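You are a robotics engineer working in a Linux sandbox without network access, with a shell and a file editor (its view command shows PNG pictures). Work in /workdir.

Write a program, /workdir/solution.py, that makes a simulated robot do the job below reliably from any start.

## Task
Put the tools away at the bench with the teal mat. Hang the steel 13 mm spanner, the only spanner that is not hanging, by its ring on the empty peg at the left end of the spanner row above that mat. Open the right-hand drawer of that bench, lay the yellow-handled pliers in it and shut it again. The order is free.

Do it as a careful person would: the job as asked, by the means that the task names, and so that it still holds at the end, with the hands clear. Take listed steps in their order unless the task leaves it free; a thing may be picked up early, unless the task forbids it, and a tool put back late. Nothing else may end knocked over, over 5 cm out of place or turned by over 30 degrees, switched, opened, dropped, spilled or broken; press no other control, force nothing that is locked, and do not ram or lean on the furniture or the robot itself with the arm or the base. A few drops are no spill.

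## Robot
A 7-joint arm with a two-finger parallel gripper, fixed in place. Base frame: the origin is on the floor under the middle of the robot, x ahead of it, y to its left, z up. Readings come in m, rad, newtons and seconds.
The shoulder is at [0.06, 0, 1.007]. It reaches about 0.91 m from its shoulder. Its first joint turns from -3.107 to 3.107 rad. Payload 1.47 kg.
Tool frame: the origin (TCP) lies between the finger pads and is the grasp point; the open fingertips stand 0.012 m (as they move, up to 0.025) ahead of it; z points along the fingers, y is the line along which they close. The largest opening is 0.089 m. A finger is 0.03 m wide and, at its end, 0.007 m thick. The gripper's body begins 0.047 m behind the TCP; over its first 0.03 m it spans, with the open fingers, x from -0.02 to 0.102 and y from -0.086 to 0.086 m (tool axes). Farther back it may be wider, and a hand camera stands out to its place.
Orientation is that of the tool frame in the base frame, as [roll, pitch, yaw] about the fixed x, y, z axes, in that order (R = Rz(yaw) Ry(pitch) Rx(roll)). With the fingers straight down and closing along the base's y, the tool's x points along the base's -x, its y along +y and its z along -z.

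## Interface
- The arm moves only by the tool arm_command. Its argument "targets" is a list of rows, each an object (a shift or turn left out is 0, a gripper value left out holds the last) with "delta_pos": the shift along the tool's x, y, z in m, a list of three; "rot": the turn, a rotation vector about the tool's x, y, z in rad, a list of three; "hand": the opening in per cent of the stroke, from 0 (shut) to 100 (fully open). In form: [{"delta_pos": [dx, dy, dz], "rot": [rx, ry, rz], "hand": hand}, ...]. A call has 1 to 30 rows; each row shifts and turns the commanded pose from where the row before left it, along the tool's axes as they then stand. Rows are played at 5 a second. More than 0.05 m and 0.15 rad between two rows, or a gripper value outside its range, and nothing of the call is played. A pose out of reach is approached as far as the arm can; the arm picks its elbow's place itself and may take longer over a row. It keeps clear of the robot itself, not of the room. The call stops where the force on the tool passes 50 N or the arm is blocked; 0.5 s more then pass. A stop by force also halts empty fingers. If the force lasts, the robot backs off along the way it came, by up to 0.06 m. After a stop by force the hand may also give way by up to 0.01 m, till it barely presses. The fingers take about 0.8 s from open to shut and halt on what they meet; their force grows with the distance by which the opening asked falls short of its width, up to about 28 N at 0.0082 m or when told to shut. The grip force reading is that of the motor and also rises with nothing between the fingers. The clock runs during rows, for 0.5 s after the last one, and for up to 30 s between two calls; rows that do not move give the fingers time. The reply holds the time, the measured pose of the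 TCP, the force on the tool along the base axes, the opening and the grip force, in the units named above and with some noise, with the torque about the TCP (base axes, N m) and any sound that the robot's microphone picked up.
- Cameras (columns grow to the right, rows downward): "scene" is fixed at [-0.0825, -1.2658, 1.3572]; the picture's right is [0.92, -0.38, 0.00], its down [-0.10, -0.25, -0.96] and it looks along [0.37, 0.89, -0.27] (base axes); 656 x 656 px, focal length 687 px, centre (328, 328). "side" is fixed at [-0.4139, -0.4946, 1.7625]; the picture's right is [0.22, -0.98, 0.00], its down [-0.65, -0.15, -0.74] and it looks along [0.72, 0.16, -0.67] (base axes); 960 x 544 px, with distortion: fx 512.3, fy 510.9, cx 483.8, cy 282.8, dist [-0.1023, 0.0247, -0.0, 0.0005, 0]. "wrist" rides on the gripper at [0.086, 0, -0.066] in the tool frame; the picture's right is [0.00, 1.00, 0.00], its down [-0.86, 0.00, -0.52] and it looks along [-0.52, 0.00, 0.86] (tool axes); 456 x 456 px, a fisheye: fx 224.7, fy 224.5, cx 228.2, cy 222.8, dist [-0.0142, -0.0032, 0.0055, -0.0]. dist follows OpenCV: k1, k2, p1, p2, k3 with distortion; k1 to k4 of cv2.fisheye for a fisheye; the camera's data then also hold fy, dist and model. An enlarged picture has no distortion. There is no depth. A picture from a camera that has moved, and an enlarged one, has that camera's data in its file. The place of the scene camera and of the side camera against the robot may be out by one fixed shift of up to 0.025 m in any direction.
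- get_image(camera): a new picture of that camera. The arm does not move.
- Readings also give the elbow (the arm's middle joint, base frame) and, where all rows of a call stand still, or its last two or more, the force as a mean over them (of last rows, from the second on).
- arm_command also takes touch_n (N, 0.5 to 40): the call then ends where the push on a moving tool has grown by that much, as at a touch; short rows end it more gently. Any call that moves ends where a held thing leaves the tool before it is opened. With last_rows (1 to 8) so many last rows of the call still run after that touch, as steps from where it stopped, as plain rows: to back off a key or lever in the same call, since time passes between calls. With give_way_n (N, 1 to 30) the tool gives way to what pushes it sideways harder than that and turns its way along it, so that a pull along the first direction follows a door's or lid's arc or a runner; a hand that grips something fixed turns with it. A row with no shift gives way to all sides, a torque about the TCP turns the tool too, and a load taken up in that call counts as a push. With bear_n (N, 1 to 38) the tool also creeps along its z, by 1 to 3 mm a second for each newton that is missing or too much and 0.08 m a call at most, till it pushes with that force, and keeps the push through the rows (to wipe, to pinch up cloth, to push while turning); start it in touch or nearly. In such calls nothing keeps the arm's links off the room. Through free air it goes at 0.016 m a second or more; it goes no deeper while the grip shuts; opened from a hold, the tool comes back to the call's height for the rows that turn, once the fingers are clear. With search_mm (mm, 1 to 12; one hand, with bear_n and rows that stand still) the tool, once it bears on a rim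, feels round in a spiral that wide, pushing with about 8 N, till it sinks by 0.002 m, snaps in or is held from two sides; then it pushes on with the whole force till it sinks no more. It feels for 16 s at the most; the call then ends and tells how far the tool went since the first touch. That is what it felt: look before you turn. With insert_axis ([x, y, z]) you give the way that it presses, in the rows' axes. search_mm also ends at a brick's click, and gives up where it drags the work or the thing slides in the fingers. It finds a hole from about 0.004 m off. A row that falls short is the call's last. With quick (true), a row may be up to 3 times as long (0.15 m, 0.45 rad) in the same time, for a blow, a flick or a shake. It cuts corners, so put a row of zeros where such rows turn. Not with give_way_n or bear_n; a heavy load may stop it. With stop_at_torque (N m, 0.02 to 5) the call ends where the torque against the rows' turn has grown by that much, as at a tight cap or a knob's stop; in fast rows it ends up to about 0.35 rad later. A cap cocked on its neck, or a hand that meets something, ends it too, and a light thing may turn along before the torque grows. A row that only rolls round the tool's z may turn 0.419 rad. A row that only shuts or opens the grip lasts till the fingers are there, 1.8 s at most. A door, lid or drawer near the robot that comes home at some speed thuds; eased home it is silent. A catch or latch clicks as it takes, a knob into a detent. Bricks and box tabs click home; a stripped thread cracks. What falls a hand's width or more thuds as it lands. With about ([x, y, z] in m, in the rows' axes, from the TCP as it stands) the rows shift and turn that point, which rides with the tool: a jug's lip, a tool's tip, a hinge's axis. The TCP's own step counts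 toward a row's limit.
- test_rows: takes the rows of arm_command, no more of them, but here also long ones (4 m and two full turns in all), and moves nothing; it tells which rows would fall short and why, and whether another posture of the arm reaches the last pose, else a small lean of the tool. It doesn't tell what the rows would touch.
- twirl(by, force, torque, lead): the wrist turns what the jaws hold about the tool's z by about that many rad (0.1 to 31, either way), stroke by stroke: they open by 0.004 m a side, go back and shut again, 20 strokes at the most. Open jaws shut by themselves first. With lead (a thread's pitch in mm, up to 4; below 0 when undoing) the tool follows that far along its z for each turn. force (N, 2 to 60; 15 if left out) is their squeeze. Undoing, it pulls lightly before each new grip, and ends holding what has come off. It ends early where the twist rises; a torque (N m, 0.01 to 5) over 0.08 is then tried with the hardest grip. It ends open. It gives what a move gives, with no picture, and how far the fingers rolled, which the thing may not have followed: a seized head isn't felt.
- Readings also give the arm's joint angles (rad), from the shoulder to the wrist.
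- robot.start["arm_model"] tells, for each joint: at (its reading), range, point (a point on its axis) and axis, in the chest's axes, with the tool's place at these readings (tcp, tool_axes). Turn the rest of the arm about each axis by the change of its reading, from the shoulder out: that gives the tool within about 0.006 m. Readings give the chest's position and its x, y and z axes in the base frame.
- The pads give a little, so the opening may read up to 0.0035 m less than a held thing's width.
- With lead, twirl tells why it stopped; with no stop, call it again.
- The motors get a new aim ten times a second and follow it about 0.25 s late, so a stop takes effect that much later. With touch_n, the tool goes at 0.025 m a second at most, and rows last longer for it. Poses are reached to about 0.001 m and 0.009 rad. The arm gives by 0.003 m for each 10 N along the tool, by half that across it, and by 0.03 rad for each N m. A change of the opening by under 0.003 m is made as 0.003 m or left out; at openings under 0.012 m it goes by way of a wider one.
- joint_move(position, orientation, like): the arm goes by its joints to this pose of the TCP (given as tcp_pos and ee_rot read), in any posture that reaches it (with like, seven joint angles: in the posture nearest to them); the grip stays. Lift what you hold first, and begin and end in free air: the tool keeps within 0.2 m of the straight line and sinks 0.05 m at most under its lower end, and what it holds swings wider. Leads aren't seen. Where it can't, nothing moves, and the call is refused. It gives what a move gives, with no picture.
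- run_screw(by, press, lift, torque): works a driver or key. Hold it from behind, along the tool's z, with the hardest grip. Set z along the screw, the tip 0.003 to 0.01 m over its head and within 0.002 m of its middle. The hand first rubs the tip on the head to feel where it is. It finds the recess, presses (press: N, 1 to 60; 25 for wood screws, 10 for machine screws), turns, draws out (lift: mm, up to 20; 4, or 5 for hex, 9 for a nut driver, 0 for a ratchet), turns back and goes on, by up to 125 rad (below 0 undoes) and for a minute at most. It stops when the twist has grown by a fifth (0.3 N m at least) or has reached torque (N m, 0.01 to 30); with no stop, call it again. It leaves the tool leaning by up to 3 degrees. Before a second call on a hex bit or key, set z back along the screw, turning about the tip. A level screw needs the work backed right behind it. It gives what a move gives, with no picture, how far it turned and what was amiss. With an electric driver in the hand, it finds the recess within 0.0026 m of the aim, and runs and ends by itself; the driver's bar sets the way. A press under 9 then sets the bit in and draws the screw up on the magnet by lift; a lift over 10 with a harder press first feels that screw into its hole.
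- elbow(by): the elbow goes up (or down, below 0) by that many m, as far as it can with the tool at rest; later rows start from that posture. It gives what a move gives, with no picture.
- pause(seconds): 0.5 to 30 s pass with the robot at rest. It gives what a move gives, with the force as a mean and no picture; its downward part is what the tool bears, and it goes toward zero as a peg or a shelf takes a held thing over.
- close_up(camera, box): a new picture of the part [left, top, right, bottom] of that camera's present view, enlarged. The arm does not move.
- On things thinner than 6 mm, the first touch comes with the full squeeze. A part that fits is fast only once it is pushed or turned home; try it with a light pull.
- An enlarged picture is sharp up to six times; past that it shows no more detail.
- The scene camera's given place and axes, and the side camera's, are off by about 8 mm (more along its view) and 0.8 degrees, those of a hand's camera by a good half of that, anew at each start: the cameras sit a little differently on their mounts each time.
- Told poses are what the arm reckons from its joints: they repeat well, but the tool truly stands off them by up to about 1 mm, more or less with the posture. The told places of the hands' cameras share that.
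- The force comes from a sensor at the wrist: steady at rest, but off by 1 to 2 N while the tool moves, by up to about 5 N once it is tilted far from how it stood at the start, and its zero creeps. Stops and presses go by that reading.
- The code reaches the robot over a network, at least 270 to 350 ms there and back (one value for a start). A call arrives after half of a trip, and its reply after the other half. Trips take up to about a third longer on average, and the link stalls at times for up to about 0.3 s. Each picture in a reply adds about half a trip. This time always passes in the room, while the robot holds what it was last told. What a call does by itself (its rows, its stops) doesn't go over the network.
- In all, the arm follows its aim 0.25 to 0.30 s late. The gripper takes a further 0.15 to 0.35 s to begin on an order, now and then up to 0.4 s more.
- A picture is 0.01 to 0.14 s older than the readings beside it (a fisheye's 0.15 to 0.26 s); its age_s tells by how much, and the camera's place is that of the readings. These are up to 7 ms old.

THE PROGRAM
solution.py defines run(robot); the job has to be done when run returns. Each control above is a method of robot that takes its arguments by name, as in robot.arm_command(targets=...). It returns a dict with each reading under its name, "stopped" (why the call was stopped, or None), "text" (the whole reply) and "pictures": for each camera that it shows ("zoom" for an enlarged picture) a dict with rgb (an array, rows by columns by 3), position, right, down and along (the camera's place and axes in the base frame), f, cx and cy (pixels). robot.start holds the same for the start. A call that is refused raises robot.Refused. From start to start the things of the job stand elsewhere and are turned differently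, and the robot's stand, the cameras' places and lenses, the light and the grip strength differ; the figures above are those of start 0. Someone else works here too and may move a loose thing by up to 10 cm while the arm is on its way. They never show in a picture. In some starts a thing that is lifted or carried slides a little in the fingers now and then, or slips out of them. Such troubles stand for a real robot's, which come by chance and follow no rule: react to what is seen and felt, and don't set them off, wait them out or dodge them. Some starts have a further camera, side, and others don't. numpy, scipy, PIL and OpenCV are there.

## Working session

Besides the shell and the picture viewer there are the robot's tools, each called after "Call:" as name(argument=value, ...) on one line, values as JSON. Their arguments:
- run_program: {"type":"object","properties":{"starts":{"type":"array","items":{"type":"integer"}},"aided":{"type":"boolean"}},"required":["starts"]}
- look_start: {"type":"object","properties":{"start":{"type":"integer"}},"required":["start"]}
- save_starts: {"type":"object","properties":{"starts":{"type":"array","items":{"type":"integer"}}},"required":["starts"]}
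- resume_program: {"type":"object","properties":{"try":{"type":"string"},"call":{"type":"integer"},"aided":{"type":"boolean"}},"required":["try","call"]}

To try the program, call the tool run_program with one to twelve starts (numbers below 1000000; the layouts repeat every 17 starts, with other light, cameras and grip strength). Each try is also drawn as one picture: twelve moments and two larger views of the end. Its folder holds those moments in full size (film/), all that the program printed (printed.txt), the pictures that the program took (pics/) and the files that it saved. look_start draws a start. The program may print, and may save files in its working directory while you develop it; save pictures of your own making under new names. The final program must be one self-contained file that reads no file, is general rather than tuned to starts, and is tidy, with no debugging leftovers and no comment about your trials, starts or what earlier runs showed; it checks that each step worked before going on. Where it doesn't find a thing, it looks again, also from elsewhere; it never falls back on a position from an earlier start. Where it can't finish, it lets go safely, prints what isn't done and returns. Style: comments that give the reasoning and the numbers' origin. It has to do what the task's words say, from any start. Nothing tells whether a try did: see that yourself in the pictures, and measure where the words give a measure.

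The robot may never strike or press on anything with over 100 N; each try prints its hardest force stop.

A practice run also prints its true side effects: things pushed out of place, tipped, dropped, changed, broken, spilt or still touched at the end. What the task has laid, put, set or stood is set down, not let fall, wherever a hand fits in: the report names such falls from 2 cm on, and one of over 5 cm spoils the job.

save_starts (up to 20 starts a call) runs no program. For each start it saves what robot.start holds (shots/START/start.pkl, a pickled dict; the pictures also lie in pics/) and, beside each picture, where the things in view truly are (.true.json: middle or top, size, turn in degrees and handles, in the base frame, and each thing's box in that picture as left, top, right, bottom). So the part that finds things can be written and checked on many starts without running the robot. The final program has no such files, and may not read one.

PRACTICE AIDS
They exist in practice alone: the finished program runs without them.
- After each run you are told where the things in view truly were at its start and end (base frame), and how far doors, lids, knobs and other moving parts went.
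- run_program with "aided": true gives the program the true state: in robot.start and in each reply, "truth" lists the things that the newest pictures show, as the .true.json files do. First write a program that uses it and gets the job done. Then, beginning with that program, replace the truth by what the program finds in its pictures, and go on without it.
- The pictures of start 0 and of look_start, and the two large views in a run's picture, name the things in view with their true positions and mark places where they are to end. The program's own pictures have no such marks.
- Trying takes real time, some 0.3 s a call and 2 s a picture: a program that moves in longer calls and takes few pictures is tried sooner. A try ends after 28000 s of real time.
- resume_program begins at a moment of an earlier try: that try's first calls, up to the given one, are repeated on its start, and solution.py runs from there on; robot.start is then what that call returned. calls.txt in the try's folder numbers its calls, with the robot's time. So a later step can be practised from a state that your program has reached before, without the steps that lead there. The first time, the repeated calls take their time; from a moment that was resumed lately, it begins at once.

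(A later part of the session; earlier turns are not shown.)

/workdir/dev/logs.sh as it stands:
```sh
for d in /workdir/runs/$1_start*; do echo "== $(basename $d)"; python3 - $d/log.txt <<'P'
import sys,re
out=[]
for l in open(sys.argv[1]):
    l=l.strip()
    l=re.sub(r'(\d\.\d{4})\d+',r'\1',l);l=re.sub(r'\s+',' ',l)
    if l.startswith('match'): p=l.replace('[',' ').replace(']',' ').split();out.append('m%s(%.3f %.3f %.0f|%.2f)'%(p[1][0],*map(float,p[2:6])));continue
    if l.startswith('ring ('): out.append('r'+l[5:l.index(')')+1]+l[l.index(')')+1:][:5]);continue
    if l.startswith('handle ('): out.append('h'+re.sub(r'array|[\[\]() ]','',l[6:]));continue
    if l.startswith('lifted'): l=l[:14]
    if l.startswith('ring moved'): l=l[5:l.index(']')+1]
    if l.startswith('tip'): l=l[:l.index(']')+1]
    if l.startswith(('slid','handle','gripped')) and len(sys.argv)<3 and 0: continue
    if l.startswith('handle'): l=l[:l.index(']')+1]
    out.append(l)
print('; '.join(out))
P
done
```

Call:
run_program(starts=[22,25,26,21,27,29])

```text
start 22: the program ran to its end; ended at 900 s after 411 calls; force stops 0; side effects: none; picture: runs/008_start22/film.png
truly, at the start (base frame, m): spanner middle [0.317, 0.626, 0.937], turned -137.0 degrees; first spanner peg top [0.304, 0.848, 1.31], turned 0.0 degrees; tool bench right drawer middle [0.48, 0.586, 0.803], slid to 0.0 (shut 0.0, open 0.306); pliers middle [0.46, 0.677, 0.938], turned 101.0 degrees
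truly, at the end (base frame, m): spanner middle [0.237, 0.763, 0.937], turned 171.0 degrees; first spanner peg top [0.304, 0.848, 1.31], turned 0.0 degrees; tool bench right drawer middle [0.48, 0.586, 0.803], slid to 0.0 (shut 0.0, open 0.306); pliers middle [0.471, 0.583, 0.792], turned 44.0 degrees; craft mat middle [0.36, 0.662, 0.931], turned 0.0 degrees; tool case left latch middle [0.325, 0.57, 0.563], turned to -0.0 degrees (shut 0.0, open 70.0); tool case right latch middle [0.595, 0.57, 0.563], turned to -0.0 degrees (shut 0.0, open 70.0); tool bench left drawer middle [0.076, 0.586, 0.803], slid to 0.0 (shut 0.0, open 0.306); pocket work light middle [0.689, 0.682, 0.954], turned -8.0 degrees; tool case lid middle [0.46, 0.7, 0.571], turned to -0.0 degrees (shut 0.0, open 100.0)
truly, parts that move: tool bench right drawer slides from 0 (shut) to 306 (open) mm: 0 at the start, 0 to 223.6 on the way, 0 at the end; tool bench left drawer slides from 0 (shut) to 306 (open) mm: 0 at the start, 0 to 0 on the way, 0 at the end; tool case left latch turns from 0 (shut) to 70 (open) degrees: -0 at the start, -0 to -0 on the way, -0 at the end; tool case right latch turns from 0 (shut) to 70 (open) degrees: -0 at the start, -0 to -0 on the way, -0 at the end; tool case lid turns from 0 (shut) to 100 (open) degrees: -0 at the start, -0 to -0 on the way, -0 at the end
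stow spanner: a move by the joints ended early (the held thing left the tool; the commanded pose is now the measured one)
stow spanner: the spanner could not be picked up
stow spanner: the spanner could not be picked up
stow spanner: the spanner could not be picked up
Not done: hanging the spanner, since the spanner could not be picked up.

start 25: the program ran to its end; ended at 223 s after 119 calls; force stops 0; side effects: none; picture: runs/008_start25/film.png
truly, at the start (base frame, m): spanner middle [0.629, 0.258, 0.937], turned 45.0 degrees; first spanner peg top [0.814, 0.385, 1.31], turned -45.0 degrees; tool bench right drawer middle [0.754, 0.075, 0.803], slid to 0.0 (shut 0.0, open 0.306); pliers middle [0.809, 0.167, 0.938], turned -61.0 degrees
truly, at the end (base frame, m): spanner middle [0.817, 0.388, 1.219], turned 157.0 degrees; first spanner peg top [0.814, 0.385, 1.31], turned -45.0 degrees; tool bench right drawer middle [0.754, 0.075, 0.803], slid to 0.0 (shut 0.0, open 0.306); pliers middle [0.755, 0.114, 0.792], turned -29.0 degrees; craft mat middle [0.723, 0.214, 0.931], turned -45.0 degrees; tool case left latch middle [0.633, 0.174, 0.563], turned to -0.0 degrees (shut 0.0, open 70.0); tool case right latch middle [0.824, -0.017, 0.563], turned to -0.0 degrees (shut 0.0, open 70.0); tool bench left drawer middle [0.468, 0.361, 0.803], slid to 0.0 (shut 0.0, open 0.306); pocket work light middle [0.969, -0.005, 0.954], turned -53.0 degrees; tool case lid middle [0.82, 0.17, 0.571], turned to -0.0 degrees (shut 0.0, open 100.0)
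truly, parts that move: tool bench right drawer slides from 0 (shut) to 306 (open) mm: 0 at the start, 0 to 225.4 on the way, 0 at the end; tool bench left drawer slides from 0 (shut) to 306 (open) mm: 0 at the start, 0 to 0 on the way, 0 at the end; tool case left latch turns from 0 (shut) to 70 (open) degrees: -0 at the start, -0 to -0 on the way, -0 at the end; tool case right latch turns from 0 (shut) to 70 (open) degrees: -0 at the start, -0 to -0 on the way, -0 at the end; grey organiser front clip turns from 0 (shut) to 70 (open) degrees: 0 at the start, 0 to 0 on the way, 0 at the end; tool case lid turns from 0 (shut) to 100 (open) degrees: -0 at the start, -0 to -0 on the way, -0 at the end
Done: the spanner hangs on its peg and the pliers lie in the shut drawer.

start 26: the program ran to its end; ended at 405 s after 229 calls; force stops 0; side effects: none; picture: runs/008_start26/film.png
truly, at the start (base frame, m): spanner middle [0.177, 0.555, 0.937], turned -176.0 degrees; first spanner peg top [0.254, 0.848, 1.31], turned 0.0 degrees; tool bench right drawer middle [0.43, 0.586, 0.803], slid to 0.0 (shut 0.0, open 0.306); pliers middle [0.366, 0.663, 0.938], turned 159.0 degrees
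truly, at the end (base frame, m): spanner middle [0.282, 0.814, 1.01], turned 39.0 degrees; first spanner peg top [0.254, 0.848, 1.31], turned 0.0 degrees; tool bench right drawer middle [0.43, 0.586, 0.803], slid to 0.0 (shut 0.0, open 0.306); pliers middle [0.404, 0.567, 0.792], turned 91.0 degrees; craft mat middle [0.31, 0.662, 0.931], turned 0.0 degrees; tool case left latch middle [0.275, 0.57, 0.563], turned to -0.0 degrees (shut 0.0, open 70.0); tool case right latch middle [0.545, 0.57, 0.563], turned to -0.0 degrees (shut 0.0, open 70.0); tool bench left drawer middle [0.026, 0.586, 0.803], slid to 0.0 (shut 0.0, open 0.306); pocket work light middle [0.639, 0.682, 0.954], turned -8.0 degrees
truly, parts that move: tool bench right drawer slides from 0 (shut) to 306 (open) mm: 0 at the start, 0 to 224.6 on the way, 0 at the end; tool bench left drawer slides from 0 (shut) to 306 (open) mm: 0 at the start, 0 to 0 on the way, 0 at the end; grey organiser front clip turns from 0 (shut) to 70 (open) degrees: 0 at the start, 0 to 0 on the way, 0 at the end; microscope power button slides from 0 (shut) to 3 (open) mm: -0 at the start, -0 to -0 on the way, -0 at the end; keyboard z key slides from 0 (shut) to 3 (open) mm: -0 at the start, -0 to -0 on the way, -0 at the end; keyboard a key slides from 0 (shut) to 3 (open) mm: -0 at the start, -0 to -0 on the way, -0 at the end; tool case right latch turns from 0 (shut) to 70 (open) degrees: -0 at the start, -0 to -0 on the way, -0 at the end; tool case left latch turns from 0 (shut) to 70 (open) degrees: -0 at the start, -0 to -0 on the way, -0 at the end
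stow spanner: a move by the joints ended early (the held thing left the tool; the commanded pose is now the measured one)
stow spanner: no spanner could be seen
stow spanner: no spanner could be seen
stow spanner: no spanner could be seen
stow pliers: a move by the joints ended early (the held thing left the tool; the commanded pose is now the measured one)
Not done: hanging the spanner, since no spanner could be seen.

start 21: the program ran to its end; ended at 302 s after 157 calls; force stops 0; side effects: none; picture: runs/008_start21/film.png
truly, at the start (base frame, m): spanner middle [0.536, -0.28, 0.937], turned -177.0 degrees; first spanner peg top [0.748, -0.304, 1.31], turned -90.0 degrees; tool bench right drawer middle [0.486, -0.48, 0.803], slid to 0.0 (shut 0.0, open 0.306); pliers middle [0.502, -0.52, 0.938], turned -161.0 degrees; battery pack middle [0.665, -0.084, 1.47], turned 180.0 degrees; pack charger middle [0.655, 0.086, 1.477], turned -90.0 degrees; battery pack middle [0.648, -0.228, 1.47], turned 180.0 degrees; cordless drill middle [0.665, -0.072, 1.579], turned 180.0 degrees; orbital sander middle [0.648, -0.228, 1.571], turned 180.0 degrees; orbital sander switch middle [0.648, -0.268, 1.548], turned to -7.0 degrees (shut -7.0, open 7.0)
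truly, at the end (base frame, m): spanner middle [0.752, -0.304, 1.219], turned 152.0 degrees; first spanner peg top [0.748, -0.304, 1.31], turned -90.0 degrees; tool bench right drawer middle [0.486, -0.48, 0.803], slid to 0.0 (shut 0.0, open 0.306); pliers middle [0.46, -0.465, 0.792], turned -149.0 degrees; craft mat middle [0.562, -0.36, 0.931], turned -90.0 degrees; tool case left latch middle [0.47, -0.325, 0.563], turned to -0.0 degrees (shut 0.0, open 70.0); tool case right latch middle [0.47, -0.595, 0.563], turned to -0.0 degrees (shut 0.0, open 70.0); tool bench left drawer middle [0.486, -0.076, 0.803], slid to 0.0 (shut 0.0, open 0.306); pocket work light middle [0.582, -0.689, 0.954], turned -98.0 degrees; tool case lid middle [0.6, -0.46, 0.571], turned to -0.0 degrees (shut 0.0, open 100.0)
truly, parts that move: tool bench right drawer slides from 0 (shut) to 306 (open) mm: 0 at the start, 0 to 223 on the way, 0 at the end; orbital sander switch turns from -7 (shut) to 7 (open) degrees: -7 at the start, -7 to -7 on the way, -7 at the end; tool bench left drawer slides from 0 (shut) to 306 (open) mm: 0 at the start, 0 to 0 on the way, 0 at the end; microscope power button slides from 0 (shut) to 3 (open) mm: -0 at the start, -0 to -0 on the way, -0 at the end; tool case left latch turns from 0 (shut) to 70 (open) degrees: -0 at the start, -0 to -0 on the way, -0 at the end; tool case right latch turns from 0 (shut) to 70 (open) degrees: -0 at the start, -0 to -0 on the way, -0 at the end; tool case lid turns from 0 (shut) to 100 (open) degrees: -0 at the start, -0 to -0 on the way, -0 at the end
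stow spanner: a move by the joints ended early (the held thing left the tool; the commanded pose is now the measured one)
Done: the spanner hangs on its peg and the pliers lie in the shut drawer.

start 27: the program ran to its end; ended at 246 s after 120 calls; force stops 0; side effects: none; picture: runs/008_start27/film.png
truly, at the start (base frame, m): spanner middle [0.329, 0.594, 0.937], turned -20.0 degrees; first spanner peg top [0.354, 0.798, 1.31], turned 0.0 degrees; tool bench right drawer middle [0.53, 0.536, 0.803], slid to 0.0 (shut 0.0, open 0.306); pliers middle [0.549, 0.551, 0.938], turned -157.0 degrees
truly, at the end (base frame, m): spanner middle [0.353, 0.802, 1.219], turned 75.0 degrees; first spanner peg top [0.354, 0.798, 1.31], turned 0.0 degrees; tool bench right drawer middle [0.53, 0.536, 0.803], slid to 0.0 (shut 0.0, open 0.306); pliers middle [0.544, 0.52, 0.792], turned -72.0 degrees; craft mat middle [0.41, 0.612, 0.931], turned 0.0 degrees; tool case left latch middle [0.375, 0.52, 0.563], turned to -0.0 degrees (shut 0.0, open 70.0); tool case right latch middle [0.645, 0.52, 0.563], turned to -0.0 degrees (shut 0.0, open 70.0); tool bench left drawer middle [0.126, 0.536, 0.803], slid to 0.0 (shut 0.0, open 0.306); pocket work light middle [0.739, 0.632, 0.954], turned -8.0 degrees
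truly, parts that move: tool bench right drawer slides from 0 (shut) to 306 (open) mm: 0 at the start, 0 to 224 on the way, 0 at the end; tool bench left drawer slides from 0 (shut) to 306 (open) mm: 0 at the start, 0 to 0 on the way, 0 at the end; tool case left latch turns from 0 (shut) to 70 (open) degrees: -0 at the start, -0 to -0 on the way, -0 at the end; tool case right latch turns from 0 (shut) to 70 (open) degrees: -0 at the start, -0 to -0 on the way, -0 at the end; tool case lid turns from 0 (shut) to 100 (open) degrees: -0 at the start, -0 to -0 on the way, -0 at the end
Done: the spanner hangs on its peg and the pliers lie in the shut drawer.

start 29: the program ran to its end; ended at 384 s after 229 calls; force stops 0; side effects: none; picture: runs/008_start29/film.png
truly, at the start (base frame, m): spanner middle [-0.015, 0.639, 0.937], turned -57.0 degrees; first spanner peg top [0.054, 0.848, 1.31], turned 0.0 degrees; tool bench right drawer middle [0.23, 0.586, 0.803], slid to 0.0 (shut 0.0, open 0.306); pliers middle [0.204, 0.639, 0.938], turned 22.0 degrees
truly, at the end (base frame, m): spanner middle [0.053, 0.821, 1.228], turned -154.0 degrees; first spanner peg top [0.054, 0.848, 1.31], turned 0.0 degrees; tool bench right drawer middle [0.23, 0.586, 0.803], slid to 0.0 (shut 0.0, open 0.306); pliers middle [0.205, 0.57, 0.792], turned 91.0 degrees; tool case right latch middle [0.345, 0.57, 0.563], turned to -0.0 degrees (shut 0.0, open 70.0); pocket work light middle [0.439, 0.682, 0.954], turned -8.0 degrees; craft mat middle [0.11, 0.662, 0.931], turned 0.0 degrees; tool case left latch middle [0.075, 0.57, 0.563], turned to -0.0 degrees (shut 0.0, open 70.0); microscope power button middle [0.638, 0.634, 0.955], slid to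 -0.0 (shut 0.0, open 0.003)
truly, parts that move: tool bench right drawer slides from 0 (shut) to 306 (open) mm: 0 at the start, 0 to 224 on the way, 0 at the end; tool bench left drawer slides from 0 (shut) to 306 (open) mm: 0 at the start, 0 to 0 on the way, 0 at the end; microscope power button slides from 0 (shut) to 3 (open) mm: -0 at the start, -0 to -0 on the way, -0 at the end; keyboard z key slides from 0 (shut) to 3 (open) mm: -0 at the start, -0 to -0 on the way, -0 at the end; keyboard a key slides from 0 (shut) to 3 (open) mm: -0 at the start, -0 to -0 on the way, -0 at the end; keyboard x key slides from 0 (shut) to 3 (open) mm: -0 at the start, -0 to -0 on the way, -0 at the end; keyboard q key slides from 0 (shut) to 3 (open) mm: -0 at the start, -0 to -0 on the way, -0 at the end; keyboard s key slides from 0 (shut) to 3 (open) mm: -0 at the start, -0 to -0 on the way, -0 at the end
stow spanner: the spanner was not seen on the peg
stow spanner: no spanner could be seen
stow spanner: no spanner could be seen
stow spanner: no spanner could be seen
Not done: hanging the spanner, since no spanner could be seen.
```

```bash
sh /workdir/dev/logs.sh 008
```

```text
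== 008_start21
tip [0.1616 0.0555 0.3846]; ms(-0.026 0.080 183|0.78); spanner grasp (-0.015, 0, 0) (0, 0); ms(-0.025 0.081 183|0.78); ms(-0.026 0.080 183|0.70); touched 0.0008; gripped 0.0121; lifted 0.0121 ; stow spanner: a move by the joints ended early (the held thing left the tool; the commanded pose is now the measured one); tip [0.1612 0.0555 0.3846]; ms(0.053 0.053 283|0.75); spanner grasp (-0.015, 0, 0) (0, 0); ms(0.053 0.054 283|0.82); ms(0.053 0.054 283|0.74); touched 0.0010; gripped 0.0121; lifted 0.0121 ; r(0.8073, 0.9000) 0.39; moved [-0.0015 0.0005 0.0068]; r(0.7831, 1.0000) 0.35; moved [ 0.0001 -0.0003 -0.0006]; threaded 4 [ 0.7 -5.3 0.2]; lowered 0.0055; h0.8151,-0.234,-0.136,-0.12; handle 0.0109 [ 1.09 -3.5 2.35]; slid [ 2.6 -1.5 4.7]; mp(-0.060 -0.161 200|0.79); pliers grasp (-0.024, -0.021, 197) (0, 0); mp(-0.061 -0.161 200|0.82); mp(-0.061 -0.161 199|0.50); touched 0.0010; gripped 0.0099; lifted 0.0099 ; laid [-0.3172 -0.0728 -0.119 ] -0.0006 [0.2 0.1 1.6] 0.0099; mp(-0.325 -0.104 212|0.65); handle 0.0109 [ 1.78 -2.83 3.48]; slid [ 2.2 -2.9 3.6]; home 12 -9.8782e-05 [ 0.7 -3.3 2. ]; h0.8368,-0.2341,-0.137,-0.12; Done: the spanner hangs on its peg and the pliers lie in the shut drawer.
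== 008_start22
tip [0.1608 0.0556 0.3835]; ms(-0.037 0.043 133|0.81); spanner grasp (-0.015, 0, 0) (-5, 0); ms(-0.035 0.043 132|0.81); ms(-0.035 0.044 133|0.76); touched 0.0003; gripped 0.012; lifted 0.012 [; stow spanner: a move by the joints ended early (the held thing left the tool; the commanded pose is now the measured one); tip [0.161 0.0555 0.3837]; ms(0.100 0.125 81|0.61); ms(0.204 0.279 270|0.31); ms(0.100 0.125 81|0.61); ms(0.204 0.280 270|0.32); ms(0.101 0.126 81|0.61); ms(0.204 0.280 270|0.32); ms(0.100 0.125 81|0.61); ms(0.204 0.280 270|0.31); ms(0.100 0.126 81|0.61); ms(0.204 0.280 270|0.32); ms(0.100 0.125 81|0.61); ms(0.204 0.280 270|0.32); ms(0.100 0.125 81|0.60); ms(0.204 0.280 270|0.32); ms(0.100 0.125 81|0.61); ms(0.204 0.279 270|0.31); ms(0.100 0.125 81|0.60); ms(0.204 0.281 270|0.32); ms(0.101 0.125 81|0.61); ms(0.204 0.279 270|0.31); stow spanner: the spanner could not be picked up; tip [0.161 0.0557 0.3836]; ms(0.100 0.125 81|0.62); ms(0.204 0.278 270|0.31); ms(0.100 0.125 81|0.61); ms(0.204 0.278 270|0.32); ms(0.101 0.126 81|0.62); ms(0.204 0.280 270|0.32); ms(0.101 0.126 81|0.60); ms(0.204 0.279 270|0.32); ms(0.100 0.125 81|0.60); ms(0.204 0.279 270|0.32); ms(0.101 0.126 81|0.61); ms(0.204 0.280 270|0.32); ms(0.101 0.126 81|0.61); ms(0.204 0.279 270|0.31); ms(0.100 0.125 81|0.60); ms(0.204 0.280 270|0.31); ms(0.100 0.125 81|0.61); ms(0.204 0.280 270|0.31); ms(0.101 0.126 81|0.60); ms(0.204 0.279 270|0.31); stow spanner: the spanner could not be picked up; tip [0.1608 0.0553 0.3837]; ms(0.100 0.125 81|0.62); ms(0.204 0.277 270|0.32); ms(0.101 0.126 81|0.61); ms(0.204 0.280 270|0.32); ms(0.101 0.126 81|0.62); ms(0.204 0.279 270|0.32); ms(0.101 0.125 81|0.61); ms(0.204 0.279 270|0.32); ms(0.100 0.126 81|0.62); ms(0.204 0.280 270|0.32); ms(0.100 0.125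 81|0.61); ms(0.204 0.279 270|0.32); ms(0.100 0.125 81|0.61); ms(0.204 0.279 270|0.32); ms(0.100 0.125 81|0.60); ms(0.204 0.280 270|0.31); ms(0.100 0.125 81|0.61); ms(0.204 0.280 270|0.32); ms(0.101 0.126 81|0.60); ms(0.204 0.280 270|0.31); stow spanner: the spanner could not be picked up; h0.7997,-0.233,-0.135,-0.121; handle 0.0108 [-0.91 0.34 0.32]; slid [-0.6 2.6 -0.2]; mp(0.015 -0.100 11|0.81); pliers grasp (-0.024, 0.021, -17) (23, 0); mp(0.015 -0.100 11|0.80); mp(0.015 -0.100 12|0.51); touched 0.0002; gripped 0.0099; lifted 0.0099 ; laid [-0.3047 -0.0784 -0.1161] 7.4615e-06 [-0.7 0. 0.2] 0.0099; mp(-0.304 -0.110 314|0.67); handle 0.0108 [-1.55 0.98 2.16]; slid [ 0. -1.3 2. ]; home 12 -9.9567e-05 [ 0.6 -1.6 0.9]; h0.8250,-0.2331,-0.136,-0.121; Not done: hanging the spanner, since the spanner could not be picked up.
== 008_start25
tip [0.1616 0.0565 0.386 ]; ms(-0.034 0.097 1|0.74); spanner grasp (-0.015, 0, 0) (0, 0); ms(-0.035 0.098 0|0.79); ms(-0.035 0.097 0|0.74); touched 0.0015; gripped 0.012; lifted 0.012 [; r(0.8293, 1.0000) 0.37; moved [-0.0001 0.0006 0.0012]; r(0.8054, 1.0000) 0.41; moved [-0.0005 0.0005 -0.0006]; threaded 4 [ 0.1 -0.3 -1. ]; lowered 0.0060; h0.7995,-0.232,-0.137,-0.121; handle 0.0108 [1.63 1.07 2.34]; slid [ 4.7 -1.5 1.8]; mp(0.029 -0.095 254|0.80); pliers grasp (-0.024, -0.021, 17) (30, 0); mp(0.027 -0.096 254|0.81); mp(0.026 -0.096 253|0.49); touched 0.0008; gripped 0.01; lifted 0.01 [-; laid [-0.2995 -0.0757 -0.1158] 0.0012 [0.1 0.4 0. ] 0.01; mp(-0.274 -0.092 286|0.59); handle 0.0108 [1.08 1.45 3.12]; slid [11.6 4.6 1.1]; home 12 7.0756e-05 [-0.9 0.3 2.3]; h0.8218,-0.2309,-0.137,-0.121; Done: the spanner hangs on its peg and the pliers lie in the shut drawer.
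== 008_start26
tip [0.1609 0.0572 0.3829]; ms(-0.108 0.134 94|0.70); spanner grasp (-0.015, 0, 0) (0, 0); ms(-0.107 0.133 94|0.81); ms(-0.107 0.132 94|0.74); touched -0.0005; gripped 0.0122; lifted 0.0122 ; stow spanner: a move by the joints ended early (the held thing left the tool; the commanded pose is now the measured one); tip [0.1604 0.0573 0.3825]; ms(0.011 -0.086 267|0.47); ms(0.012 -0.087 267|0.45); ms(-0.042 -0.363 -0|0.46); ms(0.011 -0.087 267|0.46); stow spanner: no spanner could be seen; tip [0.161 0.0577 0.3822]; ms(0.011 -0.086 267|0.47); ms(0.012 -0.088 267|0.45); ms(-0.043 -0.363 -0|0.47); ms(0.011 -0.087 267|0.46); stow spanner: no spanner could be seen; tip [0.1606 0.0577 0.3824]; ms(0.011 -0.086 267|0.46); ms(0.011 -0.088 267|0.45); ms(-0.043 -0.363 0|0.46); ms(0.011 -0.087 267|0.46); stow spanner: no spanner could be seen; h0.8379,-0.233,-0.136,-0.121; handle 0.0109 [1.56 3.2 1.04]; slid [3.6 5.1 3.3]; mp(0.001 -0.055 69|0.79); pliers grasp (-0.024, 0.021, -17) (16, -4); mp(0.001 -0.055 70|0.79); mp(0.001 -0.054 70|0.52); touched -0.0012; gripped 0.0099; lifted 0.0099 ; stow pliers: a move by the joints ended early (the held thing left the tool; the commanded pose is now the measured one); mp(-0.055 -0.049 69|0.79); pliers grasp (-0.024, 0.021, -17) (0, 0); mp(-0.054 -0.049 69|0.79); mp(-0.054 -0.048 69|0.58); touched -0.0005; gripped 0.0102; lifted 0.0 [-0; mp(-0.103 -0.024 57|0.80); pliers grasp (-0.024, -0.021, 17) (0, 0); mp(-0.103 -0.024 57|0.79); mp(-0.103 -0.024 57|0.58); touched -0.0005; gripped 0.0099; lifted 0.0099 ; laid [-0.3433 -0.116 -0.12 ] -0.0009 [-0.3 -0.6 0.4] 0.0099; mp(-0.321 -0.093 1|0.70); handle 0.0109 [1.23 3.51 2.04]; slid [1.7 1.7 1.9]; home 12 0.0003 [2.5 1.7 0.6]; h0.8135,-0.2327,-0.136,-0.121; Not done: hanging the spanner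, since no spanner could be seen.
== 008_start27
tip [0.1606 0.0553 0.3837]; ms(-0.018 0.081 250|0.81); spanner grasp (-0.015, 0, 0) (0, 0); ms(-0.017 0.082 250|0.82); ms(-0.018 0.083 250|0.75); touched 0.0003; gripped 0.0122; lifted 0.0122 ; r(0.8206, 1.0000) 0.43; moved [-0.001 0.0014 0.0002]; r(0.8000, 1.0000) 0.47; moved [-0.0002 -0.0002 -0.0001]; threaded 4 [-1.3 -1.5 -2.8]; lowered 0.0056; h0.8126,-0.233,-0.135,-0.121; handle 0.0106 [ 0.81 1.33 -0.08]; slid [-0.7 2.1 2. ]; mp(-0.061 -0.139 112|0.78); pliers grasp (-0.024, -0.021, 197) (23, 0); mp(-0.063 -0.138 113|0.82); mp(-0.062 -0.139 112|0.49); touched 0.0003; gripped 0.0099; lifted 0.0099 ; laid [-0.3011 -0.0753 -0.1161] 0.0002 [ 0. -0.9 0.3] 0.0099; mp(-0.317 -0.102 196|0.64); handle 0.0106 [-0.68 1.21 1.51]; slid [-0.7 -1.8 1.7]; home 12 -8.1604e-07 [-2.7 -8.5 3.9]; h0.8201,-0.233,-0.136,-0.121; Done: the spanner hangs on its peg and the pliers lie in the shut drawer.
== 008_start29
tip [0.1624 0.0168 0.3849]; ms(-0.022 0.087 213|0.81); spanner grasp (-0.015, 0, 0) (0, 0); ms(-0.024 0.088 213|0.79); ms(-0.023 0.087 213|0.72); touched 0.0009; gripped 0.012; lifted 0.012 [; r(0.8272, 0.9500) 0.41; moved [-0.0014 0.0021 0.0039]; r(0.8015, 1.0000) 0.37; moved [-0. -0.0008 -0.0002]; threaded 2 [-1.7 1. -1.3]; r(0.8319, 1.0000) 0.38; moved [-0.0001 -0.0004 -0.0011]; threaded 3 [-2.2 2.4 2. ]; lowered 9.9999e-05; stow spanner: the spanner was not seen on the peg; tip [0.1605 0.0143 0.3904]; ms(-0.051 -0.118 129|0.45); ms(-0.043 -0.127 307|0.40); ms(-0.029 -0.151 308|0.45); ms(-0.008 -0.141 276|0.38); stow spanner: no spanner could be seen; tip [0.1608 0.0139 0.3914]; ms(-0.050 -0.119 128|0.45); ms(-0.048 -0.119 127|0.43); ms(-0.026 -0.150 308|0.45); ms(0.054 0.187 180|0.39); stow spanner: no spanner could be seen;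 tip [0.1608 0.0136 0.3916]; ms(-0.050 -0.119 128|0.45); ms(-0.047 -0.120 127|0.43); ms(-0.027 -0.149 308|0.45); ms(0.054 0.186 180|0.39); stow spanner: no spanner could be seen; h0.8025,-0.232,-0.173,-0.121; handle 0.0109 [-0.97 1.74 1.89]; slid [-2.5 4.8 2.3]; mp(-0.024 -0.132 292|0.83); pliers grasp (-0.024, -0.021, 17) (0, 0); mp(-0.027 -0.132 292|0.81); mp(-0.026 -0.133 291|0.65); touched 0.0016; gripped 0.0099; lifted 0.0099 ; laid [-0.3421 -0.153 -0.12 ] 0.0013 [-0.5 -0.4 1.1] 0.0099; mp(-0.320 -0.133 1|0.71); handle 0.0109 [-1.12 1.14 1.29]; slid [-3.7 2.2 1.3]; home 12 0.0003 [-3.8 -0.4 1.6]; h0.7751,-0.2346,-0.174,-0.12; Not done: hanging the spanner, since no spanner could be seen.
```

```bash
cd /workdir; ls; ls dev runs; wc -l dev/p*.py; cat dev/build.sh
```

```text
dev
pics
runs
shots
solution.py
start0
viz
dev:
base.py
build.sh
d1.txt
d2.txt
dry.py
dry.sh
e2.py
e3.py
lib.py
logs.sh
mont.py
p1_geom.py
p2_arm.py
p3_cam.py
p4_mat.py
p5_find.py
p6_grasp.py
p7_job.py
t1.py
t10.py
t11.py
t12.py
t13.py
t14.py
t15.py
t16.py
t17.py
t2.py
t3.py
t4.py
t5.py
t6.py
t7.py
t8.py
t9.py
truth.py

runs:
002_start0
003_start0
004_start0
005_start0
005_start3
005_start8
005_start9
006_start0
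007_start18
007_start19
007_start20
007_start22
007_start25
007_start26
008_start21
008_start22
008_start25
008_start26
008_start27
008_start29
   85 dev/p1_geom.py
  336 dev/p2_arm.py
   75 dev/p3_cam.py
  103 dev/p4_mat.py
  337 dev/p5_find.py
   76 dev/p6_grasp.py
  484 dev/p7_job.py
 1496 total
cd /workdir
if [ "$1" = final ]; then cat dev/p[0-9]_*.py | grep -v '#D$' > solution.py; else cat dev/p[0-9]_*.py > solution.py; fi
python3 -c "import ast;ast.parse(open('/workdir/solution.py').read())"; wc -l solution.py
```

```bash
cd /workdir; cat dev/p1_geom.py dev/p2_arm.py
```

```text
"""Put the tools away at the bench with the teal mat."""
import cv2
import numpy as np
from scipy.ndimage import maximum_filter1d
from scipy.optimize import least_squares, minimize
from scipy.spatial.transform import Rotation

UP = np.array([0.0, 0.0, 1.0])


class Trouble(Exception):
    """A step did not work; the text says what was seen or felt."""


def unit(v):
    v = np.asarray(v, float)
    return v / np.linalg.norm(v, axis=-1, keepdims=True)


def turn(axis, angle):
    return Rotation.from_rotvec(unit(axis) * angle).as_matrix()


def tool_axes(z, x):
    """Orientation with the fingers along z and the camera's side towards x."""
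    z = unit(z)
    x = unit(np.asarray(x, float) - z * np.dot(x, z))
    return np.column_stack([x, np.cross(z, x), z])


def heading(angle):
    return np.array([np.cos(angle), np.sin(angle), 0.0])


class Kinematics:
    """The arm of robot.start["arm_model"], for many postures at once."""

    def __init__(self, start):
        model = start["arm_model"]
        origin, chest = np.array(start["chest position"]), np.array(start["chest axes"])
        self.at = np.array(model["at"])
        self.low, self.high = np.array(model["range"]).T
        self.points = origin + np.array(model["point"]) @ chest
        self.axes = unit(np.array(model["axis"]) @ chest)
        self.tcp = origin + np.array(model["tcp"]) @ chest
        self.tool = Rotation.from_matrix((np.array(model["tool_axes"]) @ chest).T).as_matrix()
        self.shoulder = self.points[1]

    def forward(self, q):
        """TCP, tool axes, and each joint's point and axis, for postures q (n, 7)."""
        n = len(q)
        rot, shift = np.tile(np.eye(3), (n, 1, 1)), np.zeros((n, 3))
        points, axes = np.empty((n, 7, 3)), np.empty((n, 7, 3))
        for j, (point, axis) in enumerate(zip(self.points, self.axes)):
            points[:, j], axes[:, j] = rot @ point + shift, rot @ axis
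            k = np.cross(np.eye(3), axis)
            angle = (q[:, j] - self.at[j])[:, None, None]
            rot = rot @ (np.eye(3) + np.sin(angle) * k + (1 - np.cos(angle)) * (k @ k))
            shift = points[:, j] - rot @ point
        return rot @ self.tcp + shift, rot @ self.tool, points, axes

    def solve(self, q, pos, rot, steps, ease=0.0):
        """Damped least squares from postures q to a pose; gives the postures and their misses.

        With ease, the spare freedom is used to leave the joint limits and keep the elbow up.
        """
        q = q.copy()
        middle, half = (self.high + self.low) / 2, (self.high - self.low) / 2
        for step in range(steps + 1):
            tcp, axes_now, points, axes = self.forward(q)
            twist = Rotation.from_matrix(rot @ axes_now.transpose(0, 2, 1)).as_rotvec()
            # A radian of turn is weighed like 0.3 m, about the length of a link.
            miss = np.hstack([pos - tcp, 0.3 * twist])
            if step == steps:
                return q, np.linalg.norm(miss, axis=1)
            jac = np.concatenate([np.cross(axes, tcp[:, None] - points), 0.3 * axes], axis=2)
            inverse = jac @ np.linalg.inv(jac.transpose(0, 2, 1) @ jac + 1e-4 * np.eye(6))
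            change = (inverse @ miss[:, :, None])[:, :, 0]
            if ease and step < steps - 4:
                wish = -((q - middle) / half) ** 7
                wish[:, 2] -= 0.15 * q[:, 2]
                wish = ease * wish[:, :, None]
                change += (wish - inverse @ (jac.transpose(0, 2, 1) @ wish))[:, :, 0]
            change /= np.maximum(1.0, np.abs(change).max(axis=1, keepdims=True) / 0.4)
            q = np.clip(q + change, self.low, self.high)


class Bench:
    """The bench's frame and the room that the arm must keep out of.

    Origin: the middle of the mat's top. x points to the pegboard, y to the left, z up.
    """

    # Boxes (x, y, z from and to) round the furniture, measured in pictures and rounded outward.
    FURNITURE = [
        (-0.205, 1, -2, 2, -1, 0.0),        # the benches
        (-0.238, 1, -2, 2, -0.13, -0.114),  # their handles
        (-0.2, 1, 0.255, 2, 0, 0.052),      # small things left of the mat
        (-0.2, 1, -2, -0.28, 0, 0.052),     # and right of it
        (0.04, 1, 0.30, 2, 0, 0.45),        # plant and ear defenders
        (-0.1, 1, -2, -0.42, 0, 0.45),      # the next bench's instruments
        (0.155, 1, -2, 2, 0, 1),            # the pegboard with its tools
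        (0.012, 1, -2, 2, 0.445, 1.2),      # the shelf with its front board
    ]

    def __init__(self, origin, yaw):
        self.origin, self.yaw = np.array(origin, float), yaw
        self.axes = turn(UP, yaw)
        self.ahead, self.left = self.axes[:, 0], self.axes[:, 1]
        self.drawer = None

    def world(self, local):
        return self.origin + np.asarray(local, float) @ self.axes.T

    def local(self, world):
        return (np.asarray(world, float) - self.origin) @ self.axes

    def distance(self, points):
        """How far the points are from the furniture; negative inside it."""
        boxes = np.array(self.FURNITURE + (self.drawer.boxes() if self.drawer else []))
        p = self.local(points)[..., None, :]
        outside = np.maximum(boxes[:, 0::2] - p, p - boxes[:, 1::2])
        return (np.linalg.norm(np.maximum(outside, 0), axis=-1) + np.minimum(outside.max(axis=-1), 0)).min(axis=-1)

    def shelter(self, points):
        """How far the points are within the area where a falling thing would be caught."""
        x, y, _ = np.moveaxis(self.local(points), -1, 0)
        within = np.minimum(x - self.FURNITURE[0][0], 0.33 - np.abs(y))
        if self.drawer:
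            front, _, right, left = self.drawer.area()
            within = np.maximum(within, np.minimum.reduce([x - front, y - right, left - y]))
        return within


class Drawer:
    """The drawer, by its handle's middle in the bench frame. Its sizes were measured in pictures."""

    STANDOFF, BAR = 0.028, 0.011    # the handle's bar: its distance from the front, its thickness

    def __init__(self, handle):
        self.home, self.pulled = np.array(handle, float), 0.0
        self.floor = self.home[2] - 0.024

    def handle(self):
        return self.home - (self.pulled, 0, 0)

    def area(self):
        """The part of the floor that is out from under the bench: x and y from and to."""
        x, y, _ = self.handle()
        return x + 0.05, self.home[0] + self.STANDOFF, y - 0.159, y + 0.193

    def boxes(self):
        front, back, right, left = self.area()
        (x, y, z), low, rim = self.handle(), self.floor - 0.01, self.floor + 0.068
        return [(x + self.STANDOFF, front, right - 0.025, left + 0.025, low, rim),
                (front, back, right - 0.015, right, low, rim), (front, back, left, left + 0.015, low, rim),
                (front, back, right, left, low, self.floor),
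                (x - 0.007, front, y - 0.06, y + 0.06, z - 0.007, z + 0.007)]


def segment_distance(points, a, b):
    a, b = np.asarray(a, float), np.asarray(b, float)
    along = b - a
    share = np.clip(((points - a) * along).sum(-1) / (along * along).sum(-1), 0, 1)
    return np.linalg.norm(points - a - share[..., None] * along, axis=-1)


class Planner:
    """Chooses postures and joint paths; the robot's controller knows nothing of the room."""

    # Balls (x, y, z, radius in the tool frame) round the hand's body and its camera, and round
    # these with the open fingers.
    BODY = np.array([
        (0, 0.04, -0.055, 0.028), (0, -0.04, -0.055, 0.028), (0, 0, -0.10, 0.055), (0, 0, -0.15, 0.055),
        (0, 0, -0.20, 0.05), (0.093, 0, -0.085, 0.022), (0.085, 0, -0.066, 0.019)])
    HAND = np.vstack([BODY, [(0, 0.035, 0.005, 0.022), (0, -0.035, 0.005, 0.022),
                             (0, 0.06, -0.05, 0.03), (0, -0.06, -0.05, 0.03)]])
    # Balls round the links, which are about 0.1 m thick and bulge at the joints.
    LINK_RADII = np.array([0.07, 0.07, 0.08, 0.07, 0.07, 0.07, 0.07, 0.07, 0.06])
    # Big joints move the arm far, the last one only rolls the hand.
    WEIGHTS = np.array([1.0, 1.2, 0.8, 0.8, 0.6, 0.6, 0.3])
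    SPARE_REACH = 0.012     # so that the arm is never quite stretched

    def __init__(self, kinematics):
        self.kin = kinematics
        self.random = np.random.default_rng(0)

    def clearance(self, q, bench, hand=True, load=None):
        """The least gap of each posture to the room, and to the robot's own stand."""
        tcp, rot, points, axes = self.kin.forward(q)
        shoulder, upper, elbow, wrist = points[:, 1], points[:, 2], points[:, 3], points[:, 4]
        forearm = [wrist - axes[:, 4] * back for back in (0.32, 0.24, 0.16, 0.08, 0.0)]
        links = np.stack([(shoulder + upper) / 2, upper, elbow, *forearm, points[:, 6]], axis=1)
        shape = self.HAND if load is None else np.vstack([self.HAND, load])
        balls = np.concatenate([links, tcp[:, None] + shape[:, :3] @ rot.transpose(0, 2, 1)], axis=1)
        radii = np.concatenate([self.LINK_RADII, shape[:, 3]])
        room = bench.distance(balls) - radii
        if not hand:
            room = room[:, :len(self.LINK_RADII)]
        # The stand: the arm's column, the plate 0.27 m under the shoulder, the mast behind it.
        s = self.kin.shoulder
        far = slice(5, None)
        gaps = [room,
                segment_distance(balls[:, far], s - 0.27 * UP, s) - 0.06 - radii[far],
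                segment_distance(balls[:, 8:], shoulder[:, None], upper[:, None]) - 0.05 - radii[8:],
                segment_distance(balls, s + (-0.165, 0.15, -0.3), s + (-0.165, 0.15, 0.5)) - 0.03 - radii,
                np.linalg.norm(balls - s - (-0.145, 0.17, 0.54), axis=-1) - 0.08 - radii,
                np.linalg.norm(np.maximum(np.abs(balls - s - (-0.06, 0.05, -0.5)) - (0.17, 0.2, 0.24), 0),
                               axis=-1) - radii]
        if load is not None:
            gaps.append(bench.shelter(balls[:, -len(load):].mean(axis=1, keepdims=True)))
        return np.concatenate(gaps, axis=1).min(axis=1)

    def body_gap(self, poses, bench):
        """For each pose, the least gap between the room and the hand behind its nearly shut fingers."""
        pos, rot = (np.array(part) for part in zip(*poses))
        balls = pos[:, None] + self.BODY[:, :3] @ rot.transpose(0, 2, 1)
        return (bench.distance(balls) - self.BODY[:, 3]).min(axis=1)

    def plain_postures(self, pos):
        """For each place, six postures that point at it, elbow up, with the hand rolled differently."""
        away = np.repeat(np.atleast_2d(pos) - self.kin.shoulder, 6, axis=0)
        q = np.tile([0, 0.7, 0, 1.9, 0, 1.2, 0], (len(away), 1))
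        q[:, 0] = np.arctan2(away[:, 1], away[:, 0])
        q[:, 6] = np.resize(np.linspace(-2.7, 2.7, 6), len(q))
        return q

    def reachable(self, poses):
        """Which of the poses the arm reaches."""
        pos, rot = (np.array(part) for part in zip(*poses))
        farther = pos + self.SPARE_REACH * unit(pos - self.kin.shoulder)
        _, miss = self.kin.solve(self.plain_postures(pos), farther.repeat(6, axis=0), rot.repeat(6, axis=0), 50)
        return miss.reshape(-1, 6).min(axis=1) < 1e-3

    def postures(self, now, chain, bench):
        """Postures at the chain's first pose from which rows can follow all of it, with costs.

        During rows the controller moves the joints as little as it can, and so does solve().
        """
        kin = self.kin
        seeds = self.random.uniform(kin.low, kin.high, (120, 7)) * 0.85
        seeds[:40] = now + self.random.normal(0, 0.4, (40, 7))
        seeds[:20, 6] = np.linspace(-2.8, 2.8, 20)
        seeds[0], seeds[-6:] = now, self.plain_postures(chain[0][0])
        seeds = np.clip(seeds, kin.low, kin.high)
        plain, eased = (kin.solve(seeds, *chain[0], 30, ease) for ease in (0.0, 0.5))
        first = np.vstack([q[miss < 5e-4] for q, miss in (plain, eased)])
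        if not len(first):
            return first, np.zeros(0)
        q, track, worst = first, [first], np.zeros(len(first))
        for (p0, r0), (p1, r1) in zip(chain, chain[1:]):
            for pos, rot in between(p0, r0, p1, r1, 0.025, 0.12):
                q, miss = kin.solve(q, pos, rot, 2)
                worst = np.maximum(worst, miss)
                track.append(q)
        track = np.stack(track, axis=1)
        flat = track.reshape(-1, 7)
        gap = self.clearance(flat, bench, hand=False).reshape(len(first), -1).min(axis=1)
        margin = np.minimum(track - kin.low, kin.high - track).min(axis=1)
        elbow = kin.forward(flat)[2][:, 3, 2].reshape(len(first), -1).min(axis=1) - kin.shoulder[2]
        stride = np.abs(np.diff(track, axis=1)).max(axis=(1, 2), initial=0)
        cost = (np.linalg.norm((first - now) * self.WEIGHTS, axis=1)
                + 6 * np.maximum(0.45 - margin, 0).sum(axis=1) + 40 * np.maximum(0.05 - gap, 0)
                + 5 * np.maximum(0.2 - elbow, 0) + 8 * np.maximum(stride - 0.2, 0))
        good = (worst < 1e-3) & (gap > 0.01) & (margin.min(axis=1) > 0.06)
        return first[good], cost[good]

    def path(self, now, goal, bench, load):
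        """A clear joint path, straight or by one more posture, and its extra cost; or None."""
        def gaps(a, b):
            share = np.linspace(0, 1, 25)[:, None]
            q = a[:, None] * (1 - share) + b[:, None] * share
            return self.clearance(q.reshape(-1, 7), bench, load=load).reshape(len(q), -1).min(axis=1)

        # The ends may lie near something by design; the way between must not come much nearer.
        needed = min(0.02, self.clearance(np.array([now, goal]), bench, load=load).min() - 0.003)
        if gaps(now[None], goal[None])[0] >= needed:
            return [goal], 0.0
        share = self.random.uniform(0.15, 0.85, (300, 7))
        spread = self.random.uniform(0.1, 0.7, (300, 1))
        vias = now * (1 - share) + goal * share + self.random.normal(0, 1, (300, 7)) * spread
        vias = np.clip(vias, self.kin.low + 0.15, self.kin.high - 0.15)
        vias = vias[self.clearance(vias, bench, load=load) > 0.03]
        length = sum(np.linalg.norm((vias - end) * self.WEIGHTS, axis=1) for end in (now, goal))
        direct = np.linalg.norm((goal - now) * self.WEIGHTS)
        for k in np.argsort(length):
            if gaps(np.array([now, vias[k]]), np.array([vias[k], goal])).min() >= needed:
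                return [vias[k], goal], 0.3 + length[k] - direct
        return None

    def plans(self, now, chains, bench, load, extra):
        """The best few ways to begin one of the chains: (cost, which chain, joint path)."""
        choices = []
        for which, chain in enumerate(chains):
            for q, cost in zip(*self.postures(now, chain, bench)):
                choices.append((cost + extra[which], which, q))
        choices.sort(key=lambda choice: choice[0])
        found, tried = [], []
        for cost, which, q in choices:
            if len(found) >= 3 or len(tried) >= 15:
                break
            if any(np.abs(q - other).max() < 0.3 for other in tried):
                continue
            tried.append(q)
            way = self.path(now, q, bench, load)
            if way:
                found.append((cost + way[1], which, way[0]))
        return sorted(found, key=lambda plan: plan[0])


def between(p0, r0, p1, r1, step, swing):
    """Evenly spaced poses from one pose to another, the first left out."""
    twist = Rotation.from_matrix(r0.T @ r1).as_rotvec()
    n = max(1, int(np.ceil(max(np.linalg.norm(p1 - p0) / step, np.linalg.norm(twist) / swing))))
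    return [(p0 + (p1 - p0) * k / n, r0 @ Rotation.from_rotvec(twist * k / n).as_matrix())
            for k in range(1, n + 1)]


class Arm:
    """Moves in base coordinates, with the last readings at hand."""

    STROKE = 0.089
    STILL = {"delta_pos": [0.0, 0.0, 0.0]}

    def __init__(self, robot):
        self.robot = robot
        self.kin = Kinematics(robot.start)
        self.planner = Planner(self.kin)
        self.read(robot.start)
        self.aim = (self.pos, self.rot)

    def read(self, reply):
        self.pos = np.array(reply["tcp_pos"])
        self.rot = Rotation.from_euler("xyz", reply["ee_rot"]).as_matrix()
        self.joints = np.array(reply["joint angles"])
        self.force = np.array(reply.get("mean force", reply["ft_force"]))
        self.opening = reply["opening"]
        return reply["stopped"]

    def follow(self, poses, step=0.03, swing=0.12, settle=1, **options):
        """Straight rows through the poses. Gives the reason if they were stopped, else None."""
        rows, (pos, rot) = [], self.aim
        for goal in poses:
            for p, r in between(pos, rot, *goal, step, swing):
                rows.append({"delta_pos": (rot.T @ (p - pos)).tolist(),
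                             "rot": Rotation.from_matrix(rot.T @ r).as_rotvec().tolist()})
                pos, rot = p, r
        rows += [self.STILL] * settle
        stopped = None
        while rows and not stopped:
            stopped = self.read(self.robot.arm_command(targets=rows[:30], **options))
            rows = rows[30:]
        # Rows count from the commanded pose, which a stop or giving way puts where the tool is.
        strayed = np.linalg.norm(self.pos - pos) > 0.015
        if strayed and not stopped and "give_way_n" not in options:
            stopped = "the arm fell short of the pose"
        self.aim = (self.pos, self.rot) if stopped or "give_way_n" in options else (pos, rot)
        return stopped

    def move(self, pos, rot=None, **options):
        return self.follow([(np.array(pos, float), self.aim[1] if rot is None else rot)], **options)

    def shift(self, by, **options):
        return self.move(self.aim[0] + by, **options)

    def glide(self, pos, rot=None, **options):
        """A move through free air."""
        stopped = self.move(pos, rot, **options)
        if stopped:
            raise Trouble(f"a move through free air ended early ({stopped})")

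    def grip(self, width, **options):
        percent = float(np.clip(100 * width / self.STROKE, 0, 100))
        stopped = self.read(self.robot.arm_command(targets=[{"hand": percent}, self.STILL], **options))
        if stopped or options:
            self.aim = (self.pos, self.rot)
        return self.opening

    def rest(self, seconds=0.5):
        self.read(self.robot.pause(seconds=seconds))
        return self.force

    def travel(self, chains, bench, load=None, extra=None):
        """Go by the joints to the first pose of the chain that suits best, and give its number."""
        extra = extra or [0.0] * len(chains)
        for _ in range(3):
            plans = self.planner.plans(self.joints, chains, bench, load, extra)
            for _, which, path in plans:
                before = self.joints
                if self.walk(path, chains[which][0]):
                    return which
                if np.abs(self.joints - before).max() > 0.05:
                    break
        raise Trouble("no clear way to the next pose was found")

    def walk(self, path, last_pose):
        """Play a joint path in pieces so short that the robot has no other way to choose."""
        stops, q = [], self.joints
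        for goal in path:
            n = int(np.ceil(max(np.abs(goal - q)[:6].max() / 1.2, abs(goal - q)[6] / 2.6, 0.1)))
            stops += [q + (goal - q) * k / n for k in range(1, n + 1)]
            q = goal
        poses = list(zip(*self.kin.forward(np.array(stops))[:2]))
        for q, (pos, rot) in zip(stops, poses[:-1] + [last_pose]):
            try:
                reply = self.robot.joint_move(position=pos.tolist(), orientation=roll_pitch_yaw(rot),
                                              like=q.tolist())
            except self.robot.Refused:
                return False
            stopped = self.read(reply)
            self.aim = (self.pos, self.rot) if stopped else (pos, rot)
            if stopped:
                raise Trouble(f"a move by the joints ended early ({stopped})")
        return True


def roll_pitch_yaw(rot):
    """Angles about the fixed axes; with the fingers level, roll takes what yaw leaves."""
    yaw = np.arctan2(rot[1, 0], rot[0, 0])
    rest = turn(UP, -yaw) @ rot
    return [float(np.arctan2(-rest[1, 2], rest[1, 1])), float(np.arctan2(-rest[2, 0], rest[0, 0])), float(yaw)]
```

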